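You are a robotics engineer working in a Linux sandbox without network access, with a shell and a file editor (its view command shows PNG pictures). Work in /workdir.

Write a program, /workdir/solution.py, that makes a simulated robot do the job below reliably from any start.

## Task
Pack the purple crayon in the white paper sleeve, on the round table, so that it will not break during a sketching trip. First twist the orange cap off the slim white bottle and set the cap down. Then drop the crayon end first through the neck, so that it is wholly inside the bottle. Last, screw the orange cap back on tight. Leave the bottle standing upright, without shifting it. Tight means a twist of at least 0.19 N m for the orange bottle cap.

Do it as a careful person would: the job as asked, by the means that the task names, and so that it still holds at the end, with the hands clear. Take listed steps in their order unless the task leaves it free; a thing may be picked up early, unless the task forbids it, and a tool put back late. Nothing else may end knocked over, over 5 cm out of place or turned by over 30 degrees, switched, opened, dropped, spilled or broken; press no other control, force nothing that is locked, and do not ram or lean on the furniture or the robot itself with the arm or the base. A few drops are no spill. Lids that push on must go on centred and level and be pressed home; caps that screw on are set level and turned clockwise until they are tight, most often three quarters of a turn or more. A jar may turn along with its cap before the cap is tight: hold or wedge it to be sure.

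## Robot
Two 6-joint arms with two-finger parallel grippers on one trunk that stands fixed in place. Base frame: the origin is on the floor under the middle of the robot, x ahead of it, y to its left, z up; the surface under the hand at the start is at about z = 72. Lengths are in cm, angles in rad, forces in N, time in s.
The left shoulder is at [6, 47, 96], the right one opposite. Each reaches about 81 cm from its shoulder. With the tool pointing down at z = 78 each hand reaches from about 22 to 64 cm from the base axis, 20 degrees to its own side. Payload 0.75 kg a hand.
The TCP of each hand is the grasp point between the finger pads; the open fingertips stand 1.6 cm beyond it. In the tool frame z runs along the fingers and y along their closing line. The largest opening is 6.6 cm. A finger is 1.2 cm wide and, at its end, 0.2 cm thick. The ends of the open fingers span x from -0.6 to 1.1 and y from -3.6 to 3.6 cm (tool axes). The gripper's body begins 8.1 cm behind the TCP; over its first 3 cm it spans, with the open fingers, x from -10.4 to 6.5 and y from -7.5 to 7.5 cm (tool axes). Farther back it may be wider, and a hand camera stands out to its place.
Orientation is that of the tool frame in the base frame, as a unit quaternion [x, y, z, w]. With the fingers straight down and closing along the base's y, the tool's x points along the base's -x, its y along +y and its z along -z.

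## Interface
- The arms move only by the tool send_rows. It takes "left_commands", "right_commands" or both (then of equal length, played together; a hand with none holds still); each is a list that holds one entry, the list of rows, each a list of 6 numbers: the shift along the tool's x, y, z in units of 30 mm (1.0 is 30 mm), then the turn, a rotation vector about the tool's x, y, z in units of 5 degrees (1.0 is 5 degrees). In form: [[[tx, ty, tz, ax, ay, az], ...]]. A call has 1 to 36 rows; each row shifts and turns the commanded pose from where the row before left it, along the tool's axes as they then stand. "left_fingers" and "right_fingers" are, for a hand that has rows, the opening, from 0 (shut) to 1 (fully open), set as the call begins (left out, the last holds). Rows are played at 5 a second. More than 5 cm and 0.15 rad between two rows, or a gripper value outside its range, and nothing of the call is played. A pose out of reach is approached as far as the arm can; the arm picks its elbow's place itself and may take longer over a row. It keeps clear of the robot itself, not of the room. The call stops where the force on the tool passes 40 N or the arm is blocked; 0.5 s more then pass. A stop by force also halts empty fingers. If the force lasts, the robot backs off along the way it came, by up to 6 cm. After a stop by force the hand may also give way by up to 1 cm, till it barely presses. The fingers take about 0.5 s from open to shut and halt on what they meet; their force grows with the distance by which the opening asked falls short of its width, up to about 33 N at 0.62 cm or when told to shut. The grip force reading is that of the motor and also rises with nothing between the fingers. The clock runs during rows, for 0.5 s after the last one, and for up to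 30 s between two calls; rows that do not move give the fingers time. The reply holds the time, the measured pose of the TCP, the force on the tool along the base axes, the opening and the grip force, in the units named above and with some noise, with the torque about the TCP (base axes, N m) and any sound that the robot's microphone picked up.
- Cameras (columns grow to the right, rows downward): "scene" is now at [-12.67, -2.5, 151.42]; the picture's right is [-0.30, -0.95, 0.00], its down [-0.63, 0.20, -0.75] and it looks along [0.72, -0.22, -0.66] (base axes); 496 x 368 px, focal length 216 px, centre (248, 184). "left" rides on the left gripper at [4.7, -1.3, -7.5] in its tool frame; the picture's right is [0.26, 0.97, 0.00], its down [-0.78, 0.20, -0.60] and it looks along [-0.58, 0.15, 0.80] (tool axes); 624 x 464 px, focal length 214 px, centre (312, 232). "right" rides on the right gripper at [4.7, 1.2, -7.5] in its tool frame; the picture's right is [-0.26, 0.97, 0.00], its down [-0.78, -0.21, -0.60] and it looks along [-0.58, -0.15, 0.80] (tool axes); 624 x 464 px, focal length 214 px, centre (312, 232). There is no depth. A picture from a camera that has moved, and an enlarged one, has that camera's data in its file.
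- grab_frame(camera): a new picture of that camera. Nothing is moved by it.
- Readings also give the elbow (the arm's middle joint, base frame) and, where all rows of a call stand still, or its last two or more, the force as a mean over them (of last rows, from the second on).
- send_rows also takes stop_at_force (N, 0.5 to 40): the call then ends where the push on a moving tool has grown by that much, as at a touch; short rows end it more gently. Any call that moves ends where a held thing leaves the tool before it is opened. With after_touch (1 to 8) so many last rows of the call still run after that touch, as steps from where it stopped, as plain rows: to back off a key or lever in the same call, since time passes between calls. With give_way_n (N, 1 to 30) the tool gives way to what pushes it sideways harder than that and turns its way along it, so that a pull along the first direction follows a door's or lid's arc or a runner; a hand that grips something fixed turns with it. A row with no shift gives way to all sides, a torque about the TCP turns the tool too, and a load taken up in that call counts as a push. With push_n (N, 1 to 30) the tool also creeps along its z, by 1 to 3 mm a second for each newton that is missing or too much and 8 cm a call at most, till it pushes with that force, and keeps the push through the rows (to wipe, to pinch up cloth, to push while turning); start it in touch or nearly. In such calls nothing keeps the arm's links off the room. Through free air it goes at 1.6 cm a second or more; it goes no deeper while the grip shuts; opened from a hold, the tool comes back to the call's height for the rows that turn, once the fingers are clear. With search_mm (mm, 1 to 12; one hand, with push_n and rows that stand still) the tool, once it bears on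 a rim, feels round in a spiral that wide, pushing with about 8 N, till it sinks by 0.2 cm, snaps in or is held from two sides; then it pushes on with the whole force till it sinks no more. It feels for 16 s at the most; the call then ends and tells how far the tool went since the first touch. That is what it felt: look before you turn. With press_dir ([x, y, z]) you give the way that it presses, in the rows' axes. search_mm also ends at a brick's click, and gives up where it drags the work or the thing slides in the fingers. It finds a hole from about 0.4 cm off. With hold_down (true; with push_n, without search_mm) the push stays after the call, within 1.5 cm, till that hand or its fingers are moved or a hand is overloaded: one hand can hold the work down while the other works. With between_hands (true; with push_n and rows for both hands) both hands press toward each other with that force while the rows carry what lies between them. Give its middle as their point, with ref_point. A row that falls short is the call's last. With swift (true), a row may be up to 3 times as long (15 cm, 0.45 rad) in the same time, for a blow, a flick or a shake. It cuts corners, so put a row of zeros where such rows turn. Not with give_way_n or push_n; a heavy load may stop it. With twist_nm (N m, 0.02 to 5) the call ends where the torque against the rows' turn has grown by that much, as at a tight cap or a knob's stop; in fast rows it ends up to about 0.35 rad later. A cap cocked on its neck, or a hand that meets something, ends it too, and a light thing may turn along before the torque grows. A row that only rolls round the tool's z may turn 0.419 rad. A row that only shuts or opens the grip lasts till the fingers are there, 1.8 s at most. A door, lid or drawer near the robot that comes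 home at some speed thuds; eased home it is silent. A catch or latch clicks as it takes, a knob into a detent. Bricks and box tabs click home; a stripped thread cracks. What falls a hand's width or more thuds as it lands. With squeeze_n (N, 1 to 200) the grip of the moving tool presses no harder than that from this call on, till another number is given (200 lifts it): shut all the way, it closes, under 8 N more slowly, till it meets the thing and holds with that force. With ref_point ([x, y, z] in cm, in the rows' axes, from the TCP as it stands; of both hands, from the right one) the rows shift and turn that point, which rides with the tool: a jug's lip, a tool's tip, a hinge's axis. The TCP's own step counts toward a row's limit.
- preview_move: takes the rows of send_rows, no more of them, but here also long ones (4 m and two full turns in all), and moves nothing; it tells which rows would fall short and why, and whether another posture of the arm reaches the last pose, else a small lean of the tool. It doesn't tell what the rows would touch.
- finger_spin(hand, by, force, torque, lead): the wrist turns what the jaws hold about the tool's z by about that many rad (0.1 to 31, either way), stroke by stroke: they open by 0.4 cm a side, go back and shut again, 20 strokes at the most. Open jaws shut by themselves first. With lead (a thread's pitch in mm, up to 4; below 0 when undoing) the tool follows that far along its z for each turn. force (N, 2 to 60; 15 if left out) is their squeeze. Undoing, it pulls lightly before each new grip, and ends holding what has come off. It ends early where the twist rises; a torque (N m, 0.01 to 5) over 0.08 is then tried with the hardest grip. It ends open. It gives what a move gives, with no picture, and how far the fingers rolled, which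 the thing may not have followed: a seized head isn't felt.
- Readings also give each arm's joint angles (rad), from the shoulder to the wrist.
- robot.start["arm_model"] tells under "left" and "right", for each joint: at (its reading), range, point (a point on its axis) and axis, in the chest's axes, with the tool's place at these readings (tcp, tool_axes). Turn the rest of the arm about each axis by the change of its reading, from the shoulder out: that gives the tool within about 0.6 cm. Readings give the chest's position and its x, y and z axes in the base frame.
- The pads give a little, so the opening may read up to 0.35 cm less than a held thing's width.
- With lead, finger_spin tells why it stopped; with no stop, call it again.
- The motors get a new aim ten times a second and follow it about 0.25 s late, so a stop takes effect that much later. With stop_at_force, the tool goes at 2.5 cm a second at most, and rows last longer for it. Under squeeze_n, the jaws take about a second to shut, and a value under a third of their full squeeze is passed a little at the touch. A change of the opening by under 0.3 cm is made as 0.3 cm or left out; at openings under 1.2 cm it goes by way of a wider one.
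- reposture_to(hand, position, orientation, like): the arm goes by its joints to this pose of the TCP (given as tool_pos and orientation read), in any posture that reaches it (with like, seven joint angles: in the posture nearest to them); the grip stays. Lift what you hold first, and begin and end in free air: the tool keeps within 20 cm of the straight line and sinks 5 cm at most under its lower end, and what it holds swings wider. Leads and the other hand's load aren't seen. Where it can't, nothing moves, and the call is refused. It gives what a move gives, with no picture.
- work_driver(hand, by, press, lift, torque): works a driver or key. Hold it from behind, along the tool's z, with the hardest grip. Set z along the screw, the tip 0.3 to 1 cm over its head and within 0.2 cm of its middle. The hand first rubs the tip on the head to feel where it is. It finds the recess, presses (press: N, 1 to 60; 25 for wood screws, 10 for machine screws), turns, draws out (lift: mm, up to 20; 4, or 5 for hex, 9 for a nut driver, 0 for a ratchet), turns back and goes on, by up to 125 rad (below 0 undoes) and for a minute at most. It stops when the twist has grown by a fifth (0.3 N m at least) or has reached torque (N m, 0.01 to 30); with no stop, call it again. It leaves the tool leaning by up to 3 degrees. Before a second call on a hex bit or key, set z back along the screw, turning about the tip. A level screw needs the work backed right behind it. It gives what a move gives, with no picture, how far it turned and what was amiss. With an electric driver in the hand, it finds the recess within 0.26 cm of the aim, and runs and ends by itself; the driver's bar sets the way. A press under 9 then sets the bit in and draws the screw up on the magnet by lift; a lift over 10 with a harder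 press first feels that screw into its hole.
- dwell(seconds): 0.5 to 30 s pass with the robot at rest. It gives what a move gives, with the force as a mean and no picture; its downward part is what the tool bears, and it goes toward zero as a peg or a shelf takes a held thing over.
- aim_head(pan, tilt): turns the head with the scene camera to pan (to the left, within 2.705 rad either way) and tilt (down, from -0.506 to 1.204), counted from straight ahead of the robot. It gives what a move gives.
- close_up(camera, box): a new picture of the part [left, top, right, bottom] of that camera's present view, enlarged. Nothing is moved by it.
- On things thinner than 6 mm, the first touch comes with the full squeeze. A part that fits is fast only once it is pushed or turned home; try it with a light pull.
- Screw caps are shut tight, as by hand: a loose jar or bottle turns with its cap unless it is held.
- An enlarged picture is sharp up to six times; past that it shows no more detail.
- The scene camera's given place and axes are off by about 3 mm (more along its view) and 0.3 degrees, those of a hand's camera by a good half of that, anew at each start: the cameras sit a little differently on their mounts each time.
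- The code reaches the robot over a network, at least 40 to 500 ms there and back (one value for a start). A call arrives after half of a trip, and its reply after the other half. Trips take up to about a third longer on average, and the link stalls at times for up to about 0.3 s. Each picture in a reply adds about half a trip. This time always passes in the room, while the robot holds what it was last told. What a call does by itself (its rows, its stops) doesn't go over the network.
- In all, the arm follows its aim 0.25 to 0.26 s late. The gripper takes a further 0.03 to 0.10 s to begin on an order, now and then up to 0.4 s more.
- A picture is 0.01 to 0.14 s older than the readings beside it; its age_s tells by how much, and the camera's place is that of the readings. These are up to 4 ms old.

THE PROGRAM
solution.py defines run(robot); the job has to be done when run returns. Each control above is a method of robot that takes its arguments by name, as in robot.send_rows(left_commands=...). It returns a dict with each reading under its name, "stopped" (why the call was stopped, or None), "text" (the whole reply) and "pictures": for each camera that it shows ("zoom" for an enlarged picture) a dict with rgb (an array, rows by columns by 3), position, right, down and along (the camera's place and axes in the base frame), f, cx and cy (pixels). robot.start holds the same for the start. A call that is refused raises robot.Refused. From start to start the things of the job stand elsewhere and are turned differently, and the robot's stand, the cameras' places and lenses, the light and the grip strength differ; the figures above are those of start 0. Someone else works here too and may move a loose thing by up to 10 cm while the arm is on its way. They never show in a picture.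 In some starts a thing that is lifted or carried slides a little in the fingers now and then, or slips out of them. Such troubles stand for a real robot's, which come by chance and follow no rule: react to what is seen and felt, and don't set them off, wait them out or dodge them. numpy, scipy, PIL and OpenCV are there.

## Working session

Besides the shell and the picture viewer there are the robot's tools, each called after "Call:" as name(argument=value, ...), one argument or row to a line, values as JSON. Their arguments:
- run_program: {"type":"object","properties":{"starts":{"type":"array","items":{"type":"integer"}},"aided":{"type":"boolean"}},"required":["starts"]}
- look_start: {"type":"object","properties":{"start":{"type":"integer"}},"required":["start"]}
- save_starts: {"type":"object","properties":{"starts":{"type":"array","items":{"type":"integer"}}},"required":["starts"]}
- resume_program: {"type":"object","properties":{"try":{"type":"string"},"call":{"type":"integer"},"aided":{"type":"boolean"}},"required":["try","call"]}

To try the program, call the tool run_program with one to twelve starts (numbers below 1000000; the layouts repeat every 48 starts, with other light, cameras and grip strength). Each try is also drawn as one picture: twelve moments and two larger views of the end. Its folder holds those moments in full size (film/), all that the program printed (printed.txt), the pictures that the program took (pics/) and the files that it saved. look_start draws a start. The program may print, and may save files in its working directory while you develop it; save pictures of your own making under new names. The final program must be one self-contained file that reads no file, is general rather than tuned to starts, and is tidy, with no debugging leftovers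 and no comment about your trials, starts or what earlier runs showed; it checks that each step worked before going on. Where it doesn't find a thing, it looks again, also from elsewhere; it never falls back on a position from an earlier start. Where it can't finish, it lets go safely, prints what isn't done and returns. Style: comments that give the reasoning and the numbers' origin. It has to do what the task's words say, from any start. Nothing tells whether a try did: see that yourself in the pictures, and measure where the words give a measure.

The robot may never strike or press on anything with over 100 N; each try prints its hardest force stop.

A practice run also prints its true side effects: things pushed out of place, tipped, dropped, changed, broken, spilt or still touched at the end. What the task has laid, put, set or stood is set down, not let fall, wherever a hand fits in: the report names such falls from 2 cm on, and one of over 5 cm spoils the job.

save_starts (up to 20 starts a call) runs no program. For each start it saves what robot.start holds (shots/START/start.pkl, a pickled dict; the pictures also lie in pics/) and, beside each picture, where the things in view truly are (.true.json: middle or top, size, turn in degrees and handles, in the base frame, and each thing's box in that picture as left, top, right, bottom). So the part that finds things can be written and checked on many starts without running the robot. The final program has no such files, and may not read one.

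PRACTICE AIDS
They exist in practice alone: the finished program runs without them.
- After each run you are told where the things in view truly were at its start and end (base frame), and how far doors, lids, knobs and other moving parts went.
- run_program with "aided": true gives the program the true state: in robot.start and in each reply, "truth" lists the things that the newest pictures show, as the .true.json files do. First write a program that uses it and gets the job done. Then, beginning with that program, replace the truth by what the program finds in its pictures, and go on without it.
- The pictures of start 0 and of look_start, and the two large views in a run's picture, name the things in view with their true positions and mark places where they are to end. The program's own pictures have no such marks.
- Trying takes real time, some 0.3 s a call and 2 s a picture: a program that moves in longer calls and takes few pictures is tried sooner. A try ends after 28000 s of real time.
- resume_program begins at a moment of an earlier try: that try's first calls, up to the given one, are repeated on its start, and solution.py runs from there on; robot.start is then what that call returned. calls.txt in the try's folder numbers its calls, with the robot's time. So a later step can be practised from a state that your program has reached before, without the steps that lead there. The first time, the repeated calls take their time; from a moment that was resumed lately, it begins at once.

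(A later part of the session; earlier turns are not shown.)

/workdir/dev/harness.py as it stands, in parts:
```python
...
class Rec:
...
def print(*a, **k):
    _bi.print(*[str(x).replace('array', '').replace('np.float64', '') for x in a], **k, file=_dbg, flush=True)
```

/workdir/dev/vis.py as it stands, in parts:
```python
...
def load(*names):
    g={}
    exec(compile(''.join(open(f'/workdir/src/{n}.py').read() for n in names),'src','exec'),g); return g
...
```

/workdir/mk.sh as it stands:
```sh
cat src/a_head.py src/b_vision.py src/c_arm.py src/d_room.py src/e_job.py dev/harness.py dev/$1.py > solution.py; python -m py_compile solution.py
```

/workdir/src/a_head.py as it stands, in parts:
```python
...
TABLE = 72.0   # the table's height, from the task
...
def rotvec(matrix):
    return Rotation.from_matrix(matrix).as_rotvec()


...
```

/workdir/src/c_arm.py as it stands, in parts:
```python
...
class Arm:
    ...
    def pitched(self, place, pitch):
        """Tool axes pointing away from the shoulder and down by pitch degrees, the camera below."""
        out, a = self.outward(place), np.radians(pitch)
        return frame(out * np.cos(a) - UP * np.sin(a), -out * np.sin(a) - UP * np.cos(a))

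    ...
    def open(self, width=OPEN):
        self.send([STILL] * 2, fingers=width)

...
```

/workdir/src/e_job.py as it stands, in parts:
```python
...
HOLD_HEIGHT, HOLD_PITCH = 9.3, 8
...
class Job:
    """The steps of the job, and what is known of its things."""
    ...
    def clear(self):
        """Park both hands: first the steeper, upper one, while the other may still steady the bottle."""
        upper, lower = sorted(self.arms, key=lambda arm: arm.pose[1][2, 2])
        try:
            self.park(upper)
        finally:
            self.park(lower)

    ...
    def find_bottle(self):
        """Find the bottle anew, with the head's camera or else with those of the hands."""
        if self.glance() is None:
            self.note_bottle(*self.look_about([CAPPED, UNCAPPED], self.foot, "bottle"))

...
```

```bash
cd /workdir; grep -v "locate\|  sight" runs/073_start44/dbg.txt | cut -c1-200 | head -50; echo ------; grep -v "locate\|  sight\|  settle\|   turn\|  sink" runs/073_start47/dbg.txt | cut -c1-220 | head -150
```

```text
  travel right [ 0.46 -0.52  2.13  0.    1.54  0.  ] stops 2 1.2 [4. 4. 4. 4. 4.]
  travel left [-0.46 -0.52  2.13  0.    1.54  0.  ] stops 2 1.2 [4. 4. 4. 4. 4.]
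  travel right [ 0.85 -0.07  2.    0.    1.11 -0.04] stops 2 1.6 [4. 4. 4. 4. 4.]
  travel right [ 1.29 -0.09  2.05 -0.37  1.17  0.8 ] stops 2 1.6 [4. 4. 4. 4. 4.]
  travel right [ 0.62 -0.07  2.13  0.47  0.97  0.95] stops 2 1.1 [4.  3.9 4.  4.  4. ]
  travel right [ 1.15 -0.01  2.04 -0.39  0.99 -1.  ] stops 2 1.0 [4. 4. 4. 4. 4.]
  travel right [ 0.44 -0.04  2.01  0.44  1.19 -0.87] stops 2 1.2 [4. 4. 4. 4. 4.]
  travel right [ 0.82 -0.52  2.69  0.17  0.34 -0.2 ] stops 2 1.6 [4. 4. 4. 4. 4.]
  travel right [ 0.47 -0.53  2.13  0.03  1.54 -0.  ] stops 2 1.6 [4. 4. 4. 4. 4.]
  travel left [-1.19  0.67  0.89 -0.01  1.28  0.02] stops 2 1.6 [4. 4. 4. 4. 4.]
  travel left [-0.94  0.64  1.   -0.4   1.28  0.57] stops 2 1.6 [4. 4. 4. 4. 4.]
  travel left [-1.36  0.69  1.    0.45  1.09  1.14] stops 2 1.6 [4. 4. 4. 4. 4.]
  travel left [-1.06  0.68  1.04 -0.37  1.1  -1.18] stops 2 1.5 [4. 4. 4. 4. 4.]
  travel left [-1.44  0.66  0.93  0.43  1.33 -0.5 ] stops 2 1.6 [4. 4. 4. 4. 4.]
  travel left [-1.19  0.41  1.63  0.    0.5   0.03] stops 2 1.6 [4. 4. 4. 4. 4.]
  travel left [-0.47 -0.55  2.17  0.03  1.54 -0.02] stops 2 1.6 [4. 4. 4. 4. 4.]
  travel left [-1.22  0.8   1.88  0.03 -0.95 -0.02] stops 2 1.2 [4.  4.  4.  2.4 4. ]
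   refused [-0.85  0.14  2.02  0.03  0.29 -0.02] [-1.22  0.8   1.88  0.03 -0.95 -0.02]
   refused [-1.03  0.47  1.95  0.03 -0.33 -0.02] [-1.22  0.8   1.88  0.03 -0.95 -0.02]
   refused [-1.12  0.64  1.91  0.03 -0.64 -0.02] [-1.22  0.8   1.88  0.03 -0.95 -0.02]
   refused [-1.17  0.72  1.89  0.03 -0.79 -0.02] [-1.22  0.8   1.88  0.03 -0.95 -0.02]
uncap: reposture_to was refused: it found no way there; nothing moved
  travel left [-0.47 -0.55  2.17  0.03  1.54 -0.02] stops 2 1.2 [4.  4.  4.  3.6 4. ]
  travel left [-1.22  0.8   1.88  0.03 -0.95 -0.02] stops 2 1.2 [4.  4.  4.  2.4 4. ]
   refused [-0.85  0.14  2.03  0.03  0.29 -0.02] [-1.22  0.8   1.88  0.03 -0.95 -0.02]
   refused [-1.03  0.47  1.95  0.03 -0.33 -0.02] [-1.22  0.8   1.88  0.03 -0.95 -0.02]
   refused [-1.12  0.64  1.91  0.03 -0.64 -0.02] [-1.22  0.8   1.88  0.03 -0.95 -0.02]
   refused [-1.17  0.72  1.9   0.03 -0.79 -0.02] [-1.22  0.8   1.88  0.03 -0.95 -0.02]
uncap: reposture_to was refused: it found no way there; nothing moved
  travel left [-0.47 -0.55  2.17  0.03  1.54 -0.02] stops 2 1.2 [4.  4.  4.  3.5 4. ]
  travel left [-1.22  0.8   1.88  0.03 -0.95 -0.02] stops 2 1.2 [4.  4.  4.  2.4 4. ]
   refused [-0.85  0.14  2.03  0.03  0.29 -0.02] [-1.22  0.8   1.88  0.03 -0.95 -0.02]
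   refused [-1.03  0.47  1.95  0.03 -0.33 -0.02] [-1.22  0.8   1.88  0.03 -0.95 -0.02]
   refused [-1.12  0.64  1.91  0.03 -0.64 -0.02] [-1.22  0.8   1.88  0.03 -0.95 -0.02]
   refused [-1.17  0.72  1.9   0.03 -0.79 -0.02] [-1.22  0.8   1.88  0.03 -0.95 -0.02]
uncap: reposture_to was refused: it found no way there; nothing moved
  travel left [-0.47 -0.55  2.17  0.03  1.54 -0.02] stops 2 1.2 [4.  4.  4.  3.6 4. ]
  travel left [-1.22  0.8   1.88  0.03 -0.95 -0.02] stops 2 1.2 [4.  4.  4.  2.4 4. ]
   refused [-0.85  0.14  2.03  0.03  0.29 -0.02] [-1.22  0.8   1.88  0.03 -0.95 -0.02]
   refused [-1.03  0.47  1.95  0.03 -0.33 -0.02] [-1.22  0.8   1.88  0.03 -0.95 -0.02]
   refused [-1.12  0.64  1.91  0.03 -0.64 -0.02] [-1.22  0.8   1.88  0.03 -0.95 -0.02]
   refused [-1.17  0.72  1.9   0.03 -0.79 -0.02] [-1.22  0.8   1.88  0.03 -0.95 -0.02]
uncap: reposture_to was refused: it found no way there; nothing moved
  travel left [-0.47 -0.55  2.17  0.03  1.54 -0.02] stops 2 1.2 [4.  4.  4.  3.4 4. ]
  travel left [-1.22  0.8   1.88  0.03 -0.95 -0.02] stops 2 1.2 [4.  4.  4.  2.4 4. ]
   refused [-0.85  0.13  2.03  0.03  0.29 -0.02] [-1.22  0.8   1.88  0.03 -0.95 -0.02]
   refused [-1.03  0.47  1.95  0.03 -0.33 -0.02] [-1.22  0.8   1.88  0.03 -0.95 -0.02]
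   refused [-1.12  0.64  1.92  0.03 -0.64 -0.02] [-1.22  0.8   1.88  0.03 -0.95 -0.02]
   refused [-1.17  0.72  1.9   0.03 -0.79 -0.02] [-1.22  0.8   1.88  0.03 -0.95 -0.02]
uncap: reposture_to was refused: it found no way there; nothing moved
------
  travel right [ 0.46 -0.52  2.13  0.    1.54  0.  ] stops 2 1.2 [4. 4. 4. 4. 4.]
  travel left [-0.46 -0.52  2.13  0.    1.54  0.  ] stops 2 1.2 [4. 4. 4. 4. 4.]
  travel right [ 0.65 -0.07  2.    0.    1.11 -0.04] stops 2 1.6 [4. 4. 4. 4. 4.]
  travel right [ 1.12 -0.07  2.04 -0.51  1.2   0.77] stops 2 1.6 [4. 4. 4. 4. 4.]
  travel right [ 0.44 -0.05  2.12  0.33  1.    0.93] stops 2 1.1 [4.  3.9 4.  4.  4. ]
  travel right [ 0.98  0.01  2.03 -0.53  1.02 -1.  ] stops 2 1.0 [4. 4. 4. 4. 4.]
  travel right [ 0.27 -0.02  2.    0.31  1.22 -0.87] stops 2 1.1 [4. 4. 4. 4. 4.]
  travel right [ 0.64 -0.5   2.68  0.04  0.38 -0.22] stops 2 1.6 [4. 4. 4. 4. 4.]
  travel right [ 0.5  -0.51  2.11 -0.1   1.57 -0.02] stops 2 1.6 [4. 4. 4. 4. 4.]
  travel right [ 0.72  0.27  2.91 -0.1  -1.14 -0.02] stops 3 1.2 [4.  4.  4.  3.8 4. ]
#30 hold right t 38.2 pos [ 35.75 -22.62  81.31] F [-2.9, -3.0, 10.0] M [-0.3, 0.31, 0.06] w 2.82 32.6 q [0.719, 0.511, 0.0, 2.606, -0.105, -1.084, -0.014]
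   truth [('empty ', [35.2, -22.4, 79.5], 114.0, 1), ('orange', [35.1, -22.3, 86.6], 114.0, 1), ('crayon', [50.3, 12.0, 72.4], -126.0, 0)]
#36 carried right t 46.7 pos [ 34.01 -20.48  81.23] F [-3.3, -5.1, 3.6] M [0.25, -0.24, -0.1] w 2.82 32.6 q [0.798, 0.539, 0.0, 2.604, -0.091, -1.134, -0.016]
   truth [('empty ', [33.4, -20.2, 79.5], 118.0, 2), ('orange', [33.4, -20.0, 86.6], 118.0, 2), ('crayon', [50.3, 12.0, 72.4], -126.0, 0)]
  travel right [ 0.5  -0.51  2.11 -0.1   1.57 -0.02] stops 3 1.2 [4.  3.5 4.  3.1 4. ]
  travel left [-1.15  0.59  1.03 -0.01  1.09  0.03] stops 2 1.6 [4. 4. 4. 4. 4.]
  travel left [-0.91  0.66  0.96 -0.45  1.21  0.56] stops 2 1.6 [4. 4. 4. 4. 4.]
  travel left [-1.33  0.71  0.95  0.43  1.    1.16] stops 2 1.6 [4. 4. 4. 4. 4.]
  travel left [-1.02  0.71  1.   -0.47  1.   -1.04] stops 2 1.6 [4. 4. 4. 4. 4.]
  travel left [-1.41  0.6   1.04  0.4   1.17 -0.45] stops 2 1.6 [4. 4. 4. 4. 4.]
  travel left [-1.15  0.56  1.36 -0.05  0.6   0.11] stops 2 1.6 [4. 4. 4. 4. 4.]
  travel left [-0.46 -0.54  2.14 -0.03  1.54  0.06] stops 2 1.6 [4. 4. 4. 4. 4.]
  travel left [-1.18  0.88  1.65 -0.03 -0.82  0.06] stops 2 1.2 [4.  4.  4.  3.2 4. ]
#67 hold left t 91.0 pos [ 33.84 -20.59  81.6 ] F [-6.4, 15.6, 7.8] M [0.44, 0.28, 0.04] w 2.6 32.9 q [1.176, 1.133, 0.0, 1.108, 0.021, -0.534, -0.059]
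   truth [('empty ', [33.4, -20.5, 79.6], 118.0, 1), ('orange', [33.3, -20.5, 86.7], 118.0, 1), ('crayon', [50.3, 12.0, 72.4], -126.0, 0)]
  travel right [ 0.8   0.11  1.89 -0.1   1.17  2.8 ] stops 2 1.2 [4.  2.8 2.2 4.  4. ]
  see (([ 0.14, -0.14,  0.28]), ([-0.7,  0.6]), ([1.  , 0.72]))
  see (([ 0.23, -0.13, -0.  ]), ([-1.1,  0.4]), ([1.  , 0.62]))
#74 cap right t 100.6 pos [ 33.81 -20.42  87.47] F [5.8, 3.4, 0.1] M [0.0, 0.13, 0.0] w 2.91 33.0 q [0.81, 0.264, 0.0, 1.881, -0.124, 1.028, 2.801]
   truth [('empty ', [33.4, -20.6, 79.7], 118.0, 1), ('orange', [33.3, -20.5, 86.8], 118.0, 1), ('crayon', [50.3, 12.0, 72.4], -126.0, 0)]
#79 broke right t 107.7 pos [ 33.73 -20.39  87.33] F [-2.2, -2.7, -1.1] M [0.51, -0.3, 0.04] w 2.91 32.9 q [0.808, 0.262, 0.0, 1.888, -0.117, 1.016, 2.203]
   truth [('empty ', [33.3, -20.6, 79.5], 118.0, 1), ('orange', [33.2, -20.5, 86.7], 152.0, 1), ('crayon', [50.3, 12.0, 72.4], -126.0, 0)]
#84 undone right t 118.7 pos [ 33.55 -20.54  87.71] F [-0.1, -1.6, -7.4] M [0.23, -0.35, 0.1] w 2.98 33.5 q [0.81, 0.258, 0.0, 1.88, -0.12, 1.045, -2.801]
   truth [('empty ', [33.2, -20.6, 79.5], 117.0, 0), ('orange', [33.1, -20.6, 87.0], 113.0, 1), ('crayon', [50.3, 12.0, 72.4], -126.0, 0)]
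#86 lifted right t 121.3 pos [ 33.37 -20.63  89.03] F [-3.2, -4.6, -2.3] M [0.05, 0.08, 0.0] w 2.98 33.0 q [0.81, 0.23, 0.0, 1.869, -0.115, 1.084, -2.806]
#86  left t 121.3 pos [ 33.68 -20.72  81.49] F [-1.6, 2.2, 2.7] M [0.1, 0.01, -0.04] w 2.6 32.9 q [1.178, 1.141, 0.0, 1.101, 0.019, -0.539, -0.058]
   truth [('empty ', [33.2, -20.6, 79.5], 117.0, 0), ('orange', [32.9, -20.6, 88.3], 113.0, 1), ('crayon', [50.3, 12.0, 72.4], -126.0, 0)]
  travel right [ 0.38  0.46  1.92 -0.1   0.8  -2.8 ] stops 3 1.0 [4.  3.5 2.3 4.  4. ]
  travel right [ 0.5  -0.51  2.11 -0.1   1.57 -0.02] stops 2 1.6 [4. 4. 4. 4. 4.]
  travel left [-0.46 -0.54  2.14 -0.03  1.54  0.06] stops 2 1.1 [3.7 4.  4.  3.2 4. ]
   truth [('empty ', [33.4, -20.6, 79.5], 117.0, 0), ('orange', [42.5, -33.8, 73.2], 87.0, 0), ('crayon', [50.3, 12.0, 72.4], -126.0, 0)]
== done take the cap off and set it down
grasp left 0.9583333333333333 22 -1 20.272649487442894
  travel left [-0.79  0.98  0.82  0.36  1.42  1.38] stops 2 1.1 [4. 4. 4. 4. 4.]
#123 crayon left t 172.7 pos [50.48 11.49 73.26] F [2.2, -2.7, 3.5] M [0.18, 0.23, 0.08] w 0.68 23.3 q [0.801, 1.129, 0.0, 0.826, -0.372, 1.274, -1.314]
   truth [('empty ', [33.4, -20.6, 79.5], 117.0, 0), ('crayon', [50.6, 11.8, 72.4], -126.0, 89)]
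  travel left [-1.32  0.87  0.93  1.19  0.58 -1.33] stops 2 1.1 [4.  2.4 4.  4.  4. ]
   refused [-0.8   1.    0.83  0.36  1.4   1.37] [-1.32  0.87  0.93  1.19  0.58 -1.33]
  travel right [ 0.08 -0.03  1.98  0.62  1.43 -1.27] stops 2 1.6 [4. 4. 4. 4. 4.]
  watch (([-0.08, -0.11, -0.14]), ([1.  , 0.75]))
    held [-0.45 -0.36  0.03] [1.   0.86 1.  ]
  travel right [ 1.17 -0.9   2.63 -0.67  0.79  0.69] stops 2 1.1 [4.  4.  3.6 4.  4. ]
  watch (([0.19, 0.12, 0.25]), ([1., 1.]))
    held [-0.15 -0.48  0.  ] [1.   0.66 0.88]
  in hand [[4.47, -0.0, 2.71], [-4.06, -0.0, -0.74]] -> [[4.35, -0.06, 3.08], [-4.12, -0.04, -0.25]] mid [ 0.31 -0.4   6.75] lean [ 1.  -1.6]
   truth [('empty ', [33.4, -20.6, 79.5], 117.0, 0), ('orange', [42.5, -33.8, 73.2], 87.0, 0), ('crayon', [33.6, -21.0, 93.9], -71.0, 89)]
  watch (([0.2 , 0.12, 0.24]), ([0.98, 1.  ]))
    held [-0.15  0.    0.  ] [1.   0.77 1.  ]
  travel right [ 0.08 -0.03  1.98  0.62  1.43 -1.27] stops 2 1.2 [4.  4.  3.9 4.  4. ]
  watch (([-0.09, -0.1 , -0.15]), ([1.  , 0.82]))
    held [-0.3  0.   0. ] [1.   0.86 1.  ]
  in hand [[4.35, -0.06, 3.08], [-4.12, -0.04, -0.25]] -> [[4.3, -0.07, 3.05], [-4.16, -0.06, -0.27]] mid [-0.04 -0.01  5.52] lean [ 0.  -0.4]
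   truth [('empty ', [33.4, -20.6, 79.5], 117.0, 0), ('orange', [42.5, -33.8, 73.2], 87.0, 0), ('crayon', [33.3, -20.6, 92.6], -135.0, 89)]
  watch (([-0.11, -0.07, -0.16]), ([1.  , 0.76]))
    held [-0.3  0.   0. ] [1.   0.88 1.  ]
  travel right [ 1.17 -0.9   2.63 -0.67  0.79  0.69] stops 2 1.2 [4.  4.  3.9 4.  4. ]
  watch (([0.2 , 0.13, 0.23]), ([1. , 0.9]))
    held [-0.3  0.   0. ] [1.   0.69 1.  ]
  in hand [[4.3, -0.07, 3.05], [-4.16, -0.06, -0.27]] -> [[4.35, -0.1, 3.05], [-4.08, -0.1, -0.26]] mid [-0.11 -0.07  5.93] lean [-0.1  0.1]
   truth [('empty ', [33.4, -20.6, 79.5], 117.0, 0), ('orange', [42.5, -33.8, 73.2], 87.0, 0), ('crayon', [33.2, -20.6, 93.0], 176.0, 90)]
  watch (([0.17, 0.1 , 0.25]), ([1.  , 0.77]))
    held [-0.9   0.   -0.06] [1. 1. 0.]
  dipped [-0.12 -0.   -1.23]
   truth [('empty ', [33.4, -20.6, 79.5], 117.0, 0), ('orange', [42.5, -33.8, 73.2], 87.0, 0), ('crayon', [33.2, -20.6, 90.5], 157.0, 90)]
#150 inserted left t 211.1 pos [ 32.85 -19.69  90.32] F [-0.9, 9.6, 0.2] M [-0.03, -0.02, -0.18] w 0.68 23.5 q [1.328, 0.93, 0.0, 1.023, -1.459, 0.545, 1.649]
   truth [('empty ', [33.4, -20.6, 79.5], 117.0, 0), ('orange', [42.5, -33.8, 73.2], 87.0, 0), ('crayon', [33.2, -20.6, 89.7], 140.0, 90)]
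  #152 send_rows None ['heard: thud']
  travel right [ 0.5  -0.51  2.11 -0.1   1.57 -0.02] stops 2 1.5 [4. 4. 4. 4. 4.]
  travel left [-0.46 -0.54  2.14 -0.03  1.54  0.06] stops 2 1.6 [4. 4. 4. 4. 4.]
  travel right [ 0.69 -0.06  2.07  0.13  0.93  2.36] stops 2 1.3 [4. 4. 4. 4. 4.]
  travel right [ 0.5  -0.51  2.11 -0.1   1.57 -0.02] stops 2 1.2 [4.  3.9 4.  4.  4. ]
    inside [0.88 1.   1.   0.9  0.65]
== done drop the crayon in
  travel left [-1.18  0.89  1.65 -0.03 -0.82  0.06] stops 2 1.2 [4.  4.  4.  3.2 4. ]
#175 hold left t 244.0 pos [ 33.81 -20.71  81.76] F [-2.3, 8.0, 3.9] M [0.44, 0.21, -0.02] w 2.6 33.4 q [1.176, 1.133, 0.0, 1.103, 0.019, -0.527, -0.059]
   truth [('empty ', [33.4, -20.6, 79.6], 117.0, 0), ('orange', [42.5, -33.8, 73.2], 87.0, 0), ('crayon', [33.4, -20.7, 77.1], 159.0, 90)]
  travel right [ 0.38  0.44  1.9  -0.1   0.83 -2.8 ] stops 2 1.6 [4. 4. 4. 4. 4.]
#182 cap picked right t 253.9 pos [ 43.03 -33.63  74.37] F [5.9, 2.5, 0.1] M [-0.12, 0.36, -0.1] w 2.98 33.0 q [0.382, 0.579, 0.0, 1.913, -0.099, 0.679, -2.805]
   truth [('empty ', [33.4, -20.7, 79.7], 117.0, 1), ('orange', [42.5, -33.6, 73.4], 86.0, 1), ('crayon', [33.5, -20.8, 77.2], 139.0, 90)]
  travel right [ 0.8   0.13  1.89 -0.1   1.16 -2.8 ] stops 3 1.2 [4.  2.  1.8 4.  4. ]
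  seat 0 [-0.08 -0.11  1.84] [ 0.2 -0.6] off [-1.61 -1.58  0.  ] 18.78 [ 34.02 -20.77  72.15] [-0.8  0.9] [1.] [0.82 0.55]
   truth [('empty ', [33.4, -20.7, 79.6], 117.0, 1), ('orange', [31.7, -22.3, 92.1], 110.0, 1), ('crayon', [33.5, -20.8, 77.1], 135.0, 90)]
  seat 0 [-0.14 -0.08  1.78] [ 0.5 -1.2] off [ 0.03 -0.15  0.  ] 15.52 [ 33.98 -20.75  72.15] [-0.8  0.9] [1.] [0.8 0. ]
   truth [('empty ', [33.4, -20.7, 79.6], 117.0, 1), ('orange', [33.3, -20.8, 88.8], 111.0, 2), ('crayon', [33.5, -20.8, 77.1], 133.0, 90)]
  seat 0 [-0.16 -0.11  1.79] [ 0.3 -1.1] off [-0.06  0.03 -0.  ] 15.59 [ 33.97 -20.74  72.16] [-0.7  0.9] [1.] [0.8 0. ]
   truth [('empty ', [33.4, -20.7, 79.6], 117.0, 1), ('orange', [33.2, -20.6, 88.9], 111.0, 2), ('crayon', [33.5, -20.8, 77.1], 132.0, 90)]
#195 seated 13.65 right t 270.8 pos [ 34.16 -20.3   87.59] F [1.9, 3.3, 6.9] M [0.12, 0.11, -0.07] w 2.98 32.8 q [0.805, 0.269, 0.0, 1.869, -0.122, 1.03, -2.803]
   truth [('empty ', [33.6, -20.6, 79.5], 118.0, 2), ('orange', [33.6, -20.4, 86.9], 111.0, 2), ('crayon', [33.6, -20.6, 77.0], 92.0, 100)]
   truth [('empty ', [33.5, -20.6, 79.5], 117.0, 1), ('orange', [33.4, -20.7, 86.6], -161.0, 1), ('crayon', [33.5, -20.4, 77.0], 95.0, 98)]
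  travel right [ 0.5  -0.51  2.11 -0.1   1.57 -0.02] stops 2 1.2 [4.  4.  3.7 4.  4. ]
  travel left [-0.46 -0.54  2.14 -0.03  1.54  0.06] stops 2 1.2 [3.9 4.  4.  3.3 4. ]
   truth [('empty ', [33.4, -20.5, 79.5], 117.0, 0), ('orange', [33.4, -20.5, 86.6], -160.0, 0), ('crayon', [33.4, -20.4, 77.0], 92.0, 99)]
== done screw the cap on tight
  travel right [ 0.8   0.27  2.91 -0.1  -1.14 -0.02] stops 3 1.2 [4.  4.  4.  3.4 4. ]
  #236 send_rows None ["right hand out of reach, approached as far as the arm can: row 1 (row 1: the arm would meet the robot's body; short by 0.4 cm and 0.017 rad)"]
put_back: the right arm fell short of its aim
  #237 send_rows None ["right hand out of reach, approached as far as the arm can: row 1 (row 1: the arm would meet the robot's body; short by 2.7 cm and 0.0 rad)"]
put_back: the right arm fell short of its aim
  #238 send_rows None ["right hand out of reach, approached as far as the arm can: row 1 (row 1: the arm would meet the robot's body; short by 1.7 cm and 0.017 rad)"]
put_back: the right arm fell short of its aim
  #239 send_rows None ["right hand out of reach, approached as far as the arm can: row 1 (row 1: the arm would meet the robot's body; short by 3.5 cm and 0.035 rad)"]
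put_back: the right arm fell short of its aim
  #240 send_rows None ["right hand out of reach, approached as far as the arm can: row 1 (row 1: the arm would meet the robot's body; short by 4.2 cm and 0.035 rad)"]
put_back: the right arm fell short of its aim
  #241 send_rows None ["right hand out of reach, approached as far as the arm can: row 1 (row 1: the arm would meet the robot's body; short by 4.0 cm and 0.035 rad)"]
clear: the right arm fell short of its aim
  #242 send_rows None ["right hand out of reach, approached as far as the arm can: row 1 (row 1: the arm would meet the robot's body; short by 4.1 cm and 0.035 rad)"]
clear: the right arm fell short of its aim
  #243 send_rows None ["right hand out of reach, approached as far as the arm can: row 1 (row 1: the arm would meet the robot's body; short by 4.1 cm and 0.035 rad)"]
clear: the right arm fell short of its aim
  #244 send_rows None ["right hand out of reach, approached as far as the arm can: row 1 (row 1: the arm would meet the robot's body; short by 4.1 cm and 0.035 rad)"]
clear: the right arm fell short of its aim
  #245 send_rows None ["right hand out of reach, approached as far as the arm can: row 1 (row 1: the arm would meet the robot's body; short by 3.9 cm and 0.035 rad)"]
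clear: the right arm fell short of its aim
Not done: leave the bottle standing in its place; take the hands away
```

```bash
cd /workdir; cat src/a_head.py; python - <<'E'
import pickle,numpy as np
L=pickle.load(open('dev/layouts.pkl','rb'))
print(type(L), len(L)); print(list(L.items())[:2] if isinstance(L,dict) else L[:2])
E
```

```text
"""Pack the purple crayon in the slim white bottle: cap off, crayon in, cap on tight.

One hand holds the bottle from the side while the other turns the cap from above, with its last
joint alone. Both hands have to reach the bottle for that, since it turns along unless it is held.
Where they do not, the bottle is carried to the nearest place where they do, and put back last.

The arms are soft and their readings are off by degrees, while the cap has only 0.2 cm of play on
the neck. So each arm first learns its errors by looking at the bottle, its commands allow for sag
and friction, and every close fit is measured with a hand's camera. Bottle, cap and crayon are
round about one axis, so one outline fit finds them all.

Each step begins by clearing the hands and looking anew; one that goes wrong is simply begun again.
Lengths are in cm, forces in N, torques in N m, angles in rad unless they are said to be degrees.
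"""
from collections import namedtuple
from functools import cache
from itertools import product

import cv2
import numpy as np
from scipy.optimize import least_squares
from scipy.spatial import cKDTree
from scipy.spatial.distance import cdist
from scipy.spatial.transform import Rotation

norm = np.linalg.norm
UP = np.array([0.0, 0.0, 1.0])
TABLE = 72.0   # the table's height, from the task
PLATFORM = (18, 82)   # x and z of the front edge of the robot's own platform, measured in pictures

# The things' profiles as (length along the axis, radius), measured in enlarged pictures.
BODY = np.array([(0, 1.35), (0.15, 1.5), (12.2, 1.5), (13.2, 1.1)])
NECK = np.array([(13.2, 1.1), (15.0, 1.1)])
CAP = np.array([(0, 1.55), (2.3, 1.55), (2.4, 1.45)])
BUTT = np.array([(0, 0.4), (0.5, 0.4)])
SLEEVE = np.array([(0.5, 0.425), (7.45, 0.425)])
POINT = np.array([(7.45, 0.4), (7.8, 0.4), (9.2, 0.16)])
CAP_SEAT, RIM = 13.4, 15.0   # the tight cap's lower edge and the neck's rim, over the bottle's foot
BOTTLE_WIDTH, CAP_WIDTH = 3.0, 3.1
CRAYON_LENGTH, CRAYON_RADIUS = 9.2, 0.42


# ---------------------------------------------------------------- geometry

def unit(v):
    return np.asarray(v, float) / norm(v)


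def turn(rotvec):
    return cv2.Rodrigues(np.asarray(rotvec, float))[0]


def rotvec(matrix):
    return Rotation.from_matrix(matrix).as_rotvec()


def about_z(a):
    return np.array([[np.cos(a), -np.sin(a), 0], [np.sin(a), np.cos(a), 0], [0, 0, 1]])


def about_y(a):
    return np.array([[np.cos(a), 0, np.sin(a)], [0, 1, 0], [-np.sin(a), 0, np.cos(a)]])


def frame(z, x):
    """Axes (as columns) with z as given and x as near to the given one as can be."""
    z = unit(z)
    x = unit(x - z * np.dot(x, z))
    return np.column_stack([x, np.cross(z, x), z])


def square_to(axis):
    """Two unit vectors square to the axis and to each other."""
    return frame(axis, np.eye(3)[np.argmin(np.abs(axis))]).T[:2]


def bend(a, b):
    """The smallest rotation that takes direction a to direction b."""
    cross = np.cross(unit(a), unit(b))
    return turn(cross / max(norm(cross), 1e-9) * np.arctan2(norm(cross), unit(a) @ unit(b)))


def degrees_between(a, b):
    return np.degrees(np.arccos(np.clip(unit(a) @ unit(b), -1, 1)))


def around(middle, radius, step):
    """A square grid of places on the table."""
    grid = np.mgrid[-radius:radius:step, -radius:radius:step].reshape(2, -1).T
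    return np.insert(middle[:2] + grid, 2, TABLE, axis=1)


def rings(base, axis, profile, count=72):
    """Points on the surface that a profile sweeps about its axis."""
    phi = np.arange(count) * 2 * np.pi / count
    circle = np.column_stack([np.cos(phi), np.sin(phi)]) @ square_to(axis)
    return np.vstack([base + s * axis + r * circle for s, r in profile])


def bottle_points(foot):
    return rings(foot, UP, [(0, 1.5), (16, 1.5)], 8)


def crayon_ends(base, axis):
    return base + np.outer([0, CRAYON_LENGTH], axis)


def crayon_middle(crayon):
    return crayon.base + crayon.axis * CRAYON_LENGTH / 2
<class 'list'> 34
[(0, array([ 54.2, -12.2,  72. ]), array([39.4,  1.5, 72.4]), np.float64(0.4014257279586958)), (1, array([ 38.5, -16.3,  72. ]), array([ 53. , -12.5,  72.4]), np.float64(-1.2217304763960306))]
```

View /workdir/runs/073_start47/film.png

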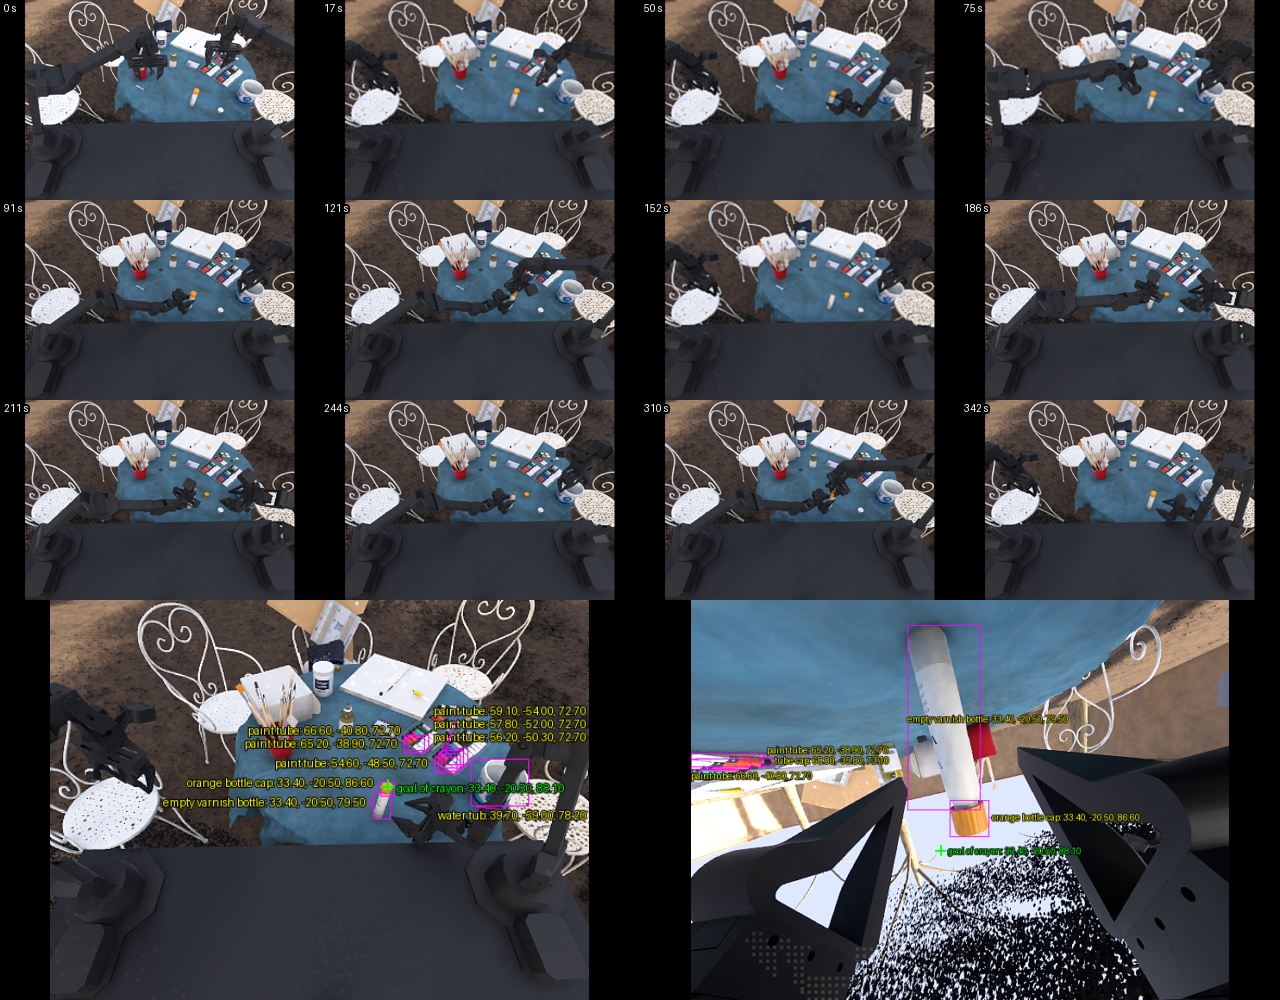

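```bash
cd /workdir; cat > dev/probe.py <<'E'

def _run(robot):
    import time
    job = Job(robot)
    job.clear()
    job.find_bottle()
    L, R = job.arms
    def pv(arm, place, axes):
        aim = arm.aim
        s, sa = aim
        row = [float(v) for v in np.append(sa.T @ (place - s) / 3, np.degrees(rotvec(sa.T @ axes)) / 5)]
        t = time.time()
        try:
            r = robot._r.preview_move(**{arm.hand + '_commands': [[row]]})
        except Exception as e:
            return 'EXC ' + str(e)
        return str({k: v for k, v in r.items() if k not in ('pictures',)})[:900] + ' %.2f' % (time.time() - t)
    for arm, foot, pitch, back in [(L, (29.8, -16.5), 8, 9), (L, (29.8, -16.5), 8, 0), (L, (33, -16.5), 8, 9), (L, (45, 0), 8, 9), (R, (33.4, -20.5), 25, 9), (R, (33.4, -20.5), 35, 9), (R, (33.4, -20.5), 45, 9)]:
        place = np.array([*foot, TABLE + HOLD_HEIGHT]); axes = arm.pitched(place, pitch)
        print(arm.hand, foot, pitch, back, pv(arm, place - back * axes[:, 2], axes))
    print(robot.start['arm_model'])
E
sh mk.sh probe
```

```text
(no output)
```

Call:
run_program(
  starts=[44],
  aided=true,
)

```text
start 44: the program ran to its end; ended at 101 s after 108 calls; force stops 0; side effects: none; picture: runs/074_start44/film.png
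truly, at the start (base frame, cm): empty varnish bottle middle [29.8, -16.5, 79.5], turned -123.0 degrees; crayon middle [54.1, -0.1, 72.4], turned 140.0 degrees; orange bottle cap middle [29.8, -16.5, 86.6], turned -123.0 degrees; white bottle cap middle [30.0, -40.0, 73.1], turned -135.0 degrees; water tub middle [39.8, -59.0, 78.2], turned -153.0 degrees; narrow white paintbrush middle [62.2, 11.1, 79.2], turned -157.0 degrees; paint tube middle [54.6, -48.5, 72.7], turned 130.0 degrees; tube cap middle [58.2, -45.5, 73.1], turned 130.0 degrees; black round paintbrush middle [67.0, 8.5, 84.4], turned -153.0 degrees
truly, at the end (base frame, cm): empty varnish bottle middle [29.8, -16.5, 79.5], turned -123.0 degrees; crayon middle [54.1, -0.1, 72.4], turned 140.0 degrees; orange bottle cap middle [29.8, -16.5, 86.6], turned -123.0 degrees; white bottle cap middle [30.0, -40.0, 73.1], turned -135.0 degrees; water tub middle [39.8, -59.0, 78.2], turned -153.0 degrees
```

```bash
cd /workdir; cat runs/074_start44/dbg.txt | cut -c1-1500
```

```text
  travel right [ 0.46 -0.52  2.13  0.    1.54  0.  ] stops 2 1.2 [4. 4. 4. 4. 4.]
  travel left [-0.46 -0.52  2.13  0.    1.54  0.  ] stops 2 1.2 [4. 4. 4. 4. 4.]
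    locate 2 (([ 30.4 , -17.16,  72.  ]), ([1., 1.]))
    locate 3 (([58.33, -3.68, 72.42]), ([0.5, 1. , 0.6]))
  travel right [ 0.85 -0.07  2.    0.    1.11 -0.04] stops 2 1.6 [4. 4. 4. 4. 4.]
  sight right (([-0.84,  1.12,  0.06]), ([ 1. , -1.5]), ([1., 1.])) [-0.5 -0.  -0.1 -1.9  0.6  0.3] [-0.   -0.02 -0.01]
  travel right [ 1.29 -0.09  2.05 -0.37  1.17  0.8 ] stops 2 1.6 [4. 4. 4. 4. 4.]
  sight right (([ 0.21, -0.16,  0.28]), ([-0.6,  0.2]), ([0.98, 1.  ])) [-0.6  0.1  0.1 -1.8 -0.1 -0. ] [ 0.12 -0.01 -0.13]
  travel right [ 0.62 -0.07  2.13  0.47  0.97  0.95] stops 2 1.1 [4.  3.9 4.  4.  4. ]
  sight right (([-0.  ,  0.02, -0.04]), ([ 0. , -0.4]), ([1., 1.])) [-0.6  0.3  0.1 -1.8 -0.1  0.2] [ 0.16  0.03 -0.22]
  travel right [ 1.15 -0.01  2.04 -0.39  0.99 -1.  ] stops 2 1.0 [4. 4. 4. 4. 4.]
  sight right (([ 0.01, -0.06, -0.01]), ([-0.1,  0.1]), ([1., 1.])) [-0.6  0.3  0.1 -1.8 -0.1  0.2] [ 0.16  0.02 -0.23]
  travel right [ 0.44 -0.04  2.01  0.44  1.19 -0.86] stops 2 1.2 [4. 4. 4. 4. 4.]
  sight right (([ 0.06, -0.08,  0.01]), ([ 0.1, -0.5]), ([1.  , 0.98])) [-0.5  0.2  0.1 -1.8 -0.2  0.3] [ 0.13  0.04 -0.23]
  travel right [ 0.82 -0.52  2.69  0.17  0.34 -0.2 ] stops 2 1.6 [4. 4. 4. 4. 4.]
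  sight right (([-0.19, -0.12,  0.05]), ([-0.5, -0.6]), ([1.  , 0.94])) [-0.6  0.2  0.1 -1.8 -0.1  0.3] [ 0.11  0.04 -0.22]
  travel right [ 0.47 -0.53  2.13  0.03  1.54 -0.01] stops 2 1.6 [4. 4. 4. 4. 4.]
    locate 2 (([ 30.4 , -17.16,  72.  ]), ([1., 1.]))
  travel left [-1.19  0.67  0.89 -0.01  1.28  0.02] stops 2 1.6 [4. 4. 4. 4. 4.]
  sight left (([-0.08,  1.48, -0.32]), ([-1.4, -1.5]), ([1., 1.])) [ 0.2  0.8 -1.3 -1.4 -0.8 -1.6] [-0.18 -0.    0.01]
  travel left [-0.94  0.64  1.   -0.4   1.28  0.57] stops 2 1.6 [4. 4. 4. 4. 4.]
  sight left (([ 0.09,  0.26, -0.08]), ([ 0.5, -0.2]), ([1.  , 0.94])) [ 0.5  0.9 -1.6 -1.9 -0.6  0.2] [-0.23  0.07  0.07]
  travel left [-1.36  0.69  1.    0.45  1.09  1.14] stops 2 1.6 [4. 4. 4. 4. 4.]
  sight left (([-0.31,  0.03, -0.11]), ([-0.3,  0.6]), ([1., 1.])) [ 0.6  1.4 -2.7 -2.1  0.1  0.9] [-0.11  0.18  0.07]
  travel left [-1.06  0.68  1.04 -0.37  1.1  -1.17] stops 2 1.5 [4. 4. 4. 4. 4.]
  sight left (([-0.06,  0.07, -0.01]), ([ 0.2, -0. ]), ([1., 1.])) [ 0.6  1.5 -2.8 -2.   0.1  0.9] [-0.09  0.16  0.06]
  travel left [-1.44  0.67  0.93  0.43  1.33 -0.5 ] stops 2 1.6 [4. 4. 4. 4. 4.]
  sight left (([-0.13,  0.1 ,  0.01]), ([-0.6,  0.4]), ([0.99, 0.99])) [ 0.6  1.5 -2.9 -2.   0.2  1. ] [-0.13  0.17  0.05]
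  travel left [-1.19  0.41  1.63  0.    0.5   0.03] stops 2 1.6 [4. 4. 4. 4. 4.]
  sight left (([ 0.14, -0.16,  0.1 ]), ([-0.1,  0.6]), ([1.  , 0.99])) [ 0.5  1.3 -2.3 -2.  -0.2  1. ] [-0.15  0.16  0.05]
  travel left [-0.47 -0.55  2.17  0.03  1.54 -0.02] stops 2 1.6 [4. 4. 4. 4. 4.]
    locate 2 (([ 30.4 , -17.16,  72.  ]), ([1., 1.]))
    locate 3 (([58.33, -3.68, 72.42]), ([0.62, 1.  , 0.8 ]))
  travel left [-1.22  0.8   1.88  0.03 -0.95 -0.02] stops 2 1.2 [4.  4.  4.  2.4 4. ]
   refused [-0.85  0.14  2.02  0.03  0.29 -0.02] [-1.22  0.8   1.88  0.03 -0.95 -0.02]
   refused [-1.03  0.47  1.95  0.03 -0.33 -0.02] [-1.22  0.8   1.88  0.03 -0.95 -0.02]
   refused [-1.12  0.64  1.91  0.03 -0.64 -0.02] [-1.22  0.8   1.88  0.03 -0.95 -0.02]
   refused [-1.17  0.72  1.89  0.03 -0.79 -0.02] [-1.22  0.8   1.88  0.03 -0.95 -0.02]
uncap: reposture_to was refused: it found no way there; nothing moved
  travel left [-0.47 -0.55  2.17  0.03  1.54 -0.02] stops 2 1.2 [4.  4.  4.  3.8 4. ]
    locate 2 (([ 30.4 , -17.16,  72.  ]), ([1., 1.]))
    locate 3 (([58.29, -3.67, 72.42]), ([0.64, 1.  , 0.8 ]))
  travel left [-1.22  0.8   1.88  0.03 -0.95 -0.02] stops 2 1.2 [4.  4.  4.  2.4 4. ]
   refused [-0.85  0.14  2.03  0.03  0.29 -0.02] [-1.22  0.8   1.88  0.03 -0.95 -0.02]
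   refused [-1.03  0.47  1.95  0.03 -0.33 -0.02] [-1.22  0.8   1.88  0.03 -0.95 -0.02]
   refused [-1.12  0.64  1.91  0.03 -0.64 -0.02] [-1.22  0.8   1.88  0.03 -0.95 -0.02]
   refused [-1.17  0.72  1.9   0.03 -0.79 -0.02] [-1.22  0.8   1.88  0.03 -0.95 -0.02]
uncap: reposture_to was refused: it found no way there; nothing moved
  travel left [-0.47 -0.55  2.17  0.03  1.54 -0.02] stops 2 1.2 [4.  4.  4.  3.5 4. ]
    locate 2 (([ 30.4 , -17.16,  72.  ]), ([1., 1.]))
    locate 3 (([58.31, -3.67, 72.42]), ([0.7, 1. , 0.8]))
  travel left [-1.22  0.8   1.88  0.03 -0.95 -0.02] stops 2 1.2 [4.  4.  4.  2.4 4. ]
   refused [-0.85  0.14  2.03  0.03  0.29 -0.02] [-1.22  0.8   1.88  0.03 -0.95 -0.02]
   refused [-1.03  0.47  1.95  0.03 -0.33 -0.02] [-1.22  0.8   1.88  0.03 -0.95 -0.02]
   refused [-1.12  0.64  1.91  0.03 -0.64 -0.02] [-1.22  0.8   1.88  0.03 -0.95 -0.02]
   refused [-1.17  0.72  1.9   0.03 -0.79 -0.02] [-1.22  0.8   1.88  0.03 -0.95 -0.02]
uncap: reposture_to was refused: it found no way there; nothing moved
  travel left [-0.47 -0.55  2.17  0.03  1.54 -0.02] stops 2 1.2 [4.  4.  4.  3.6 4. ]
    locate 2 (([ 30.4 , -17.16,  72.  ]), ([1., 1.]))
    locate 3 (([58.29, -3.66, 72.42]), ([0.73, 1.  , 0.8 ]))
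  travel left [-1.22  0.8   1.88  0.03 -0.95 -0.02] stops 2 1.2 [4.  4.  4.  2.4 4. ]
   refused [-0.85  0.14  2.03  0.03  0.29 -0.02] [-1.22  0.8   1.88  0.03 -0.95 -0.02]
   refused [-1.03  0.47  1.95  0.03 -0.33 -0.02] [-1.22  0.8   1.88  0.03 -0.95 -0.02]
   refused [-1.12  0.64  1.91  0.03 -0.64 -0.02] [-1.22  0.8   1.88  0.03 -0.95 -0.02]
   refused [-1.17  0.72  1.9   0.03 -0.79 -0.02] [-1.22  0.8   1.88  0.03 -0.95 -0.02]
uncap: reposture_to was refused: it found no way there; nothing moved
  travel left [-0.47 -0.55  2.17  0.03  1.54 -0.02] stops 2 1.2 [4.  4.  4.  3.5 4. ]
    locate 2 (([ 30.4 , -17.16,  72.  ]), ([1., 1.]))
    locate 3 (([58.31, -3.67, 72.42]), ([0.73, 1.  , 0.8 ]))
  travel left [-1.22  0.8   1.88  0.03 -0.95 -0.02] stops 2 1.2 [4.  4.  4.  2.4 4. ]
   refused [-0.85  0.14  2.03  0.03  0.29 -0.02] [-1.22  0.8   1.88  0.03 -0.95 -0.02]
   refused [-1.03  0.47  1.95  0.03 -0.33 -0.02] [-1.22  0.8   1.88  0.03 -0.95 -0.02]
   refused [-1.12  0.64  1.91  0.03 -0.64 -0.02] [-1.22  0.8   1.88  0.03 -0.95 -0.02]
   refused [-1.17  0.72  1.9   0.03 -0.79 -0.02] [-1.22  0.8   1.88  0.03 -0.95 -0.02]
uncap: reposture_to was refused: it found no way there; nothing moved
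  travel left [-0.47 -0.55  2.17  0.03  1.54 -0.02] stops 2 1.2 [4.  4.  4.  3.7 4. ]
    locate 2 (([ 30.4 , -17.16,  72.  ]), ([1., 1.]))
   truth [('empty ', [29.8, -16.5, 79.5], -123.0, 0), ('orange', [29.8, -16.5, 86.6], -123.0, 0), ('crayon', [54.1, -0.1, 72.4], 140.0, 0)]
Not done: take the cap off and set it down; drop the crayon in; screw the cap on tight
```

```bash
cd /workdir; cat >> dev/probe.py <<'E'
def run(robot):
    _run(Rec(robot))
E
sh mk.sh probe
```

```text
(no output)
```

Call:
run_program(
  starts=[44],
  aided=true,
)

```text
start 44: the program ran to its end; ended at 6 s after 12 calls; force stops 0; side effects: none; picture: runs/075_start44/film.png
truly, at the start (base frame, cm): empty varnish bottle middle [29.8, -16.5, 79.5], turned -123.0 degrees; crayon middle [54.1, -0.1, 72.4], turned 140.0 degrees; orange bottle cap middle [29.8, -16.5, 86.6], turned -123.0 degrees; white bottle cap middle [30.0, -40.0, 73.1], turned -135.0 degrees; water tub middle [39.8, -59.0, 78.2], turned -153.0 degrees; narrow white paintbrush middle [62.2, 11.1, 79.2], turned -157.0 degrees; paint tube middle [54.6, -48.5, 72.7], turned 130.0 degrees; tube cap middle [58.2, -45.5, 73.1], turned 130.0 degrees; black round paintbrush middle [67.0, 8.5, 84.4], turned -153.0 degrees
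truly, at the end (base frame, cm): empty varnish bottle middle [29.8, -16.5, 79.5], turned -123.0 degrees; crayon middle [54.1, -0.1, 72.4], turned 140.0 degrees; orange bottle cap middle [29.8, -16.5, 86.6], turned -123.0 degrees; white bottle cap middle [30.0, -40.0, 73.1], turned -135.0 degrees; water tub middle [39.8, -59.0, 78.2], turned -153.0 degrees; paint tube middle [54.6, -48.5, 72.7], turned 130.0 degrees
```

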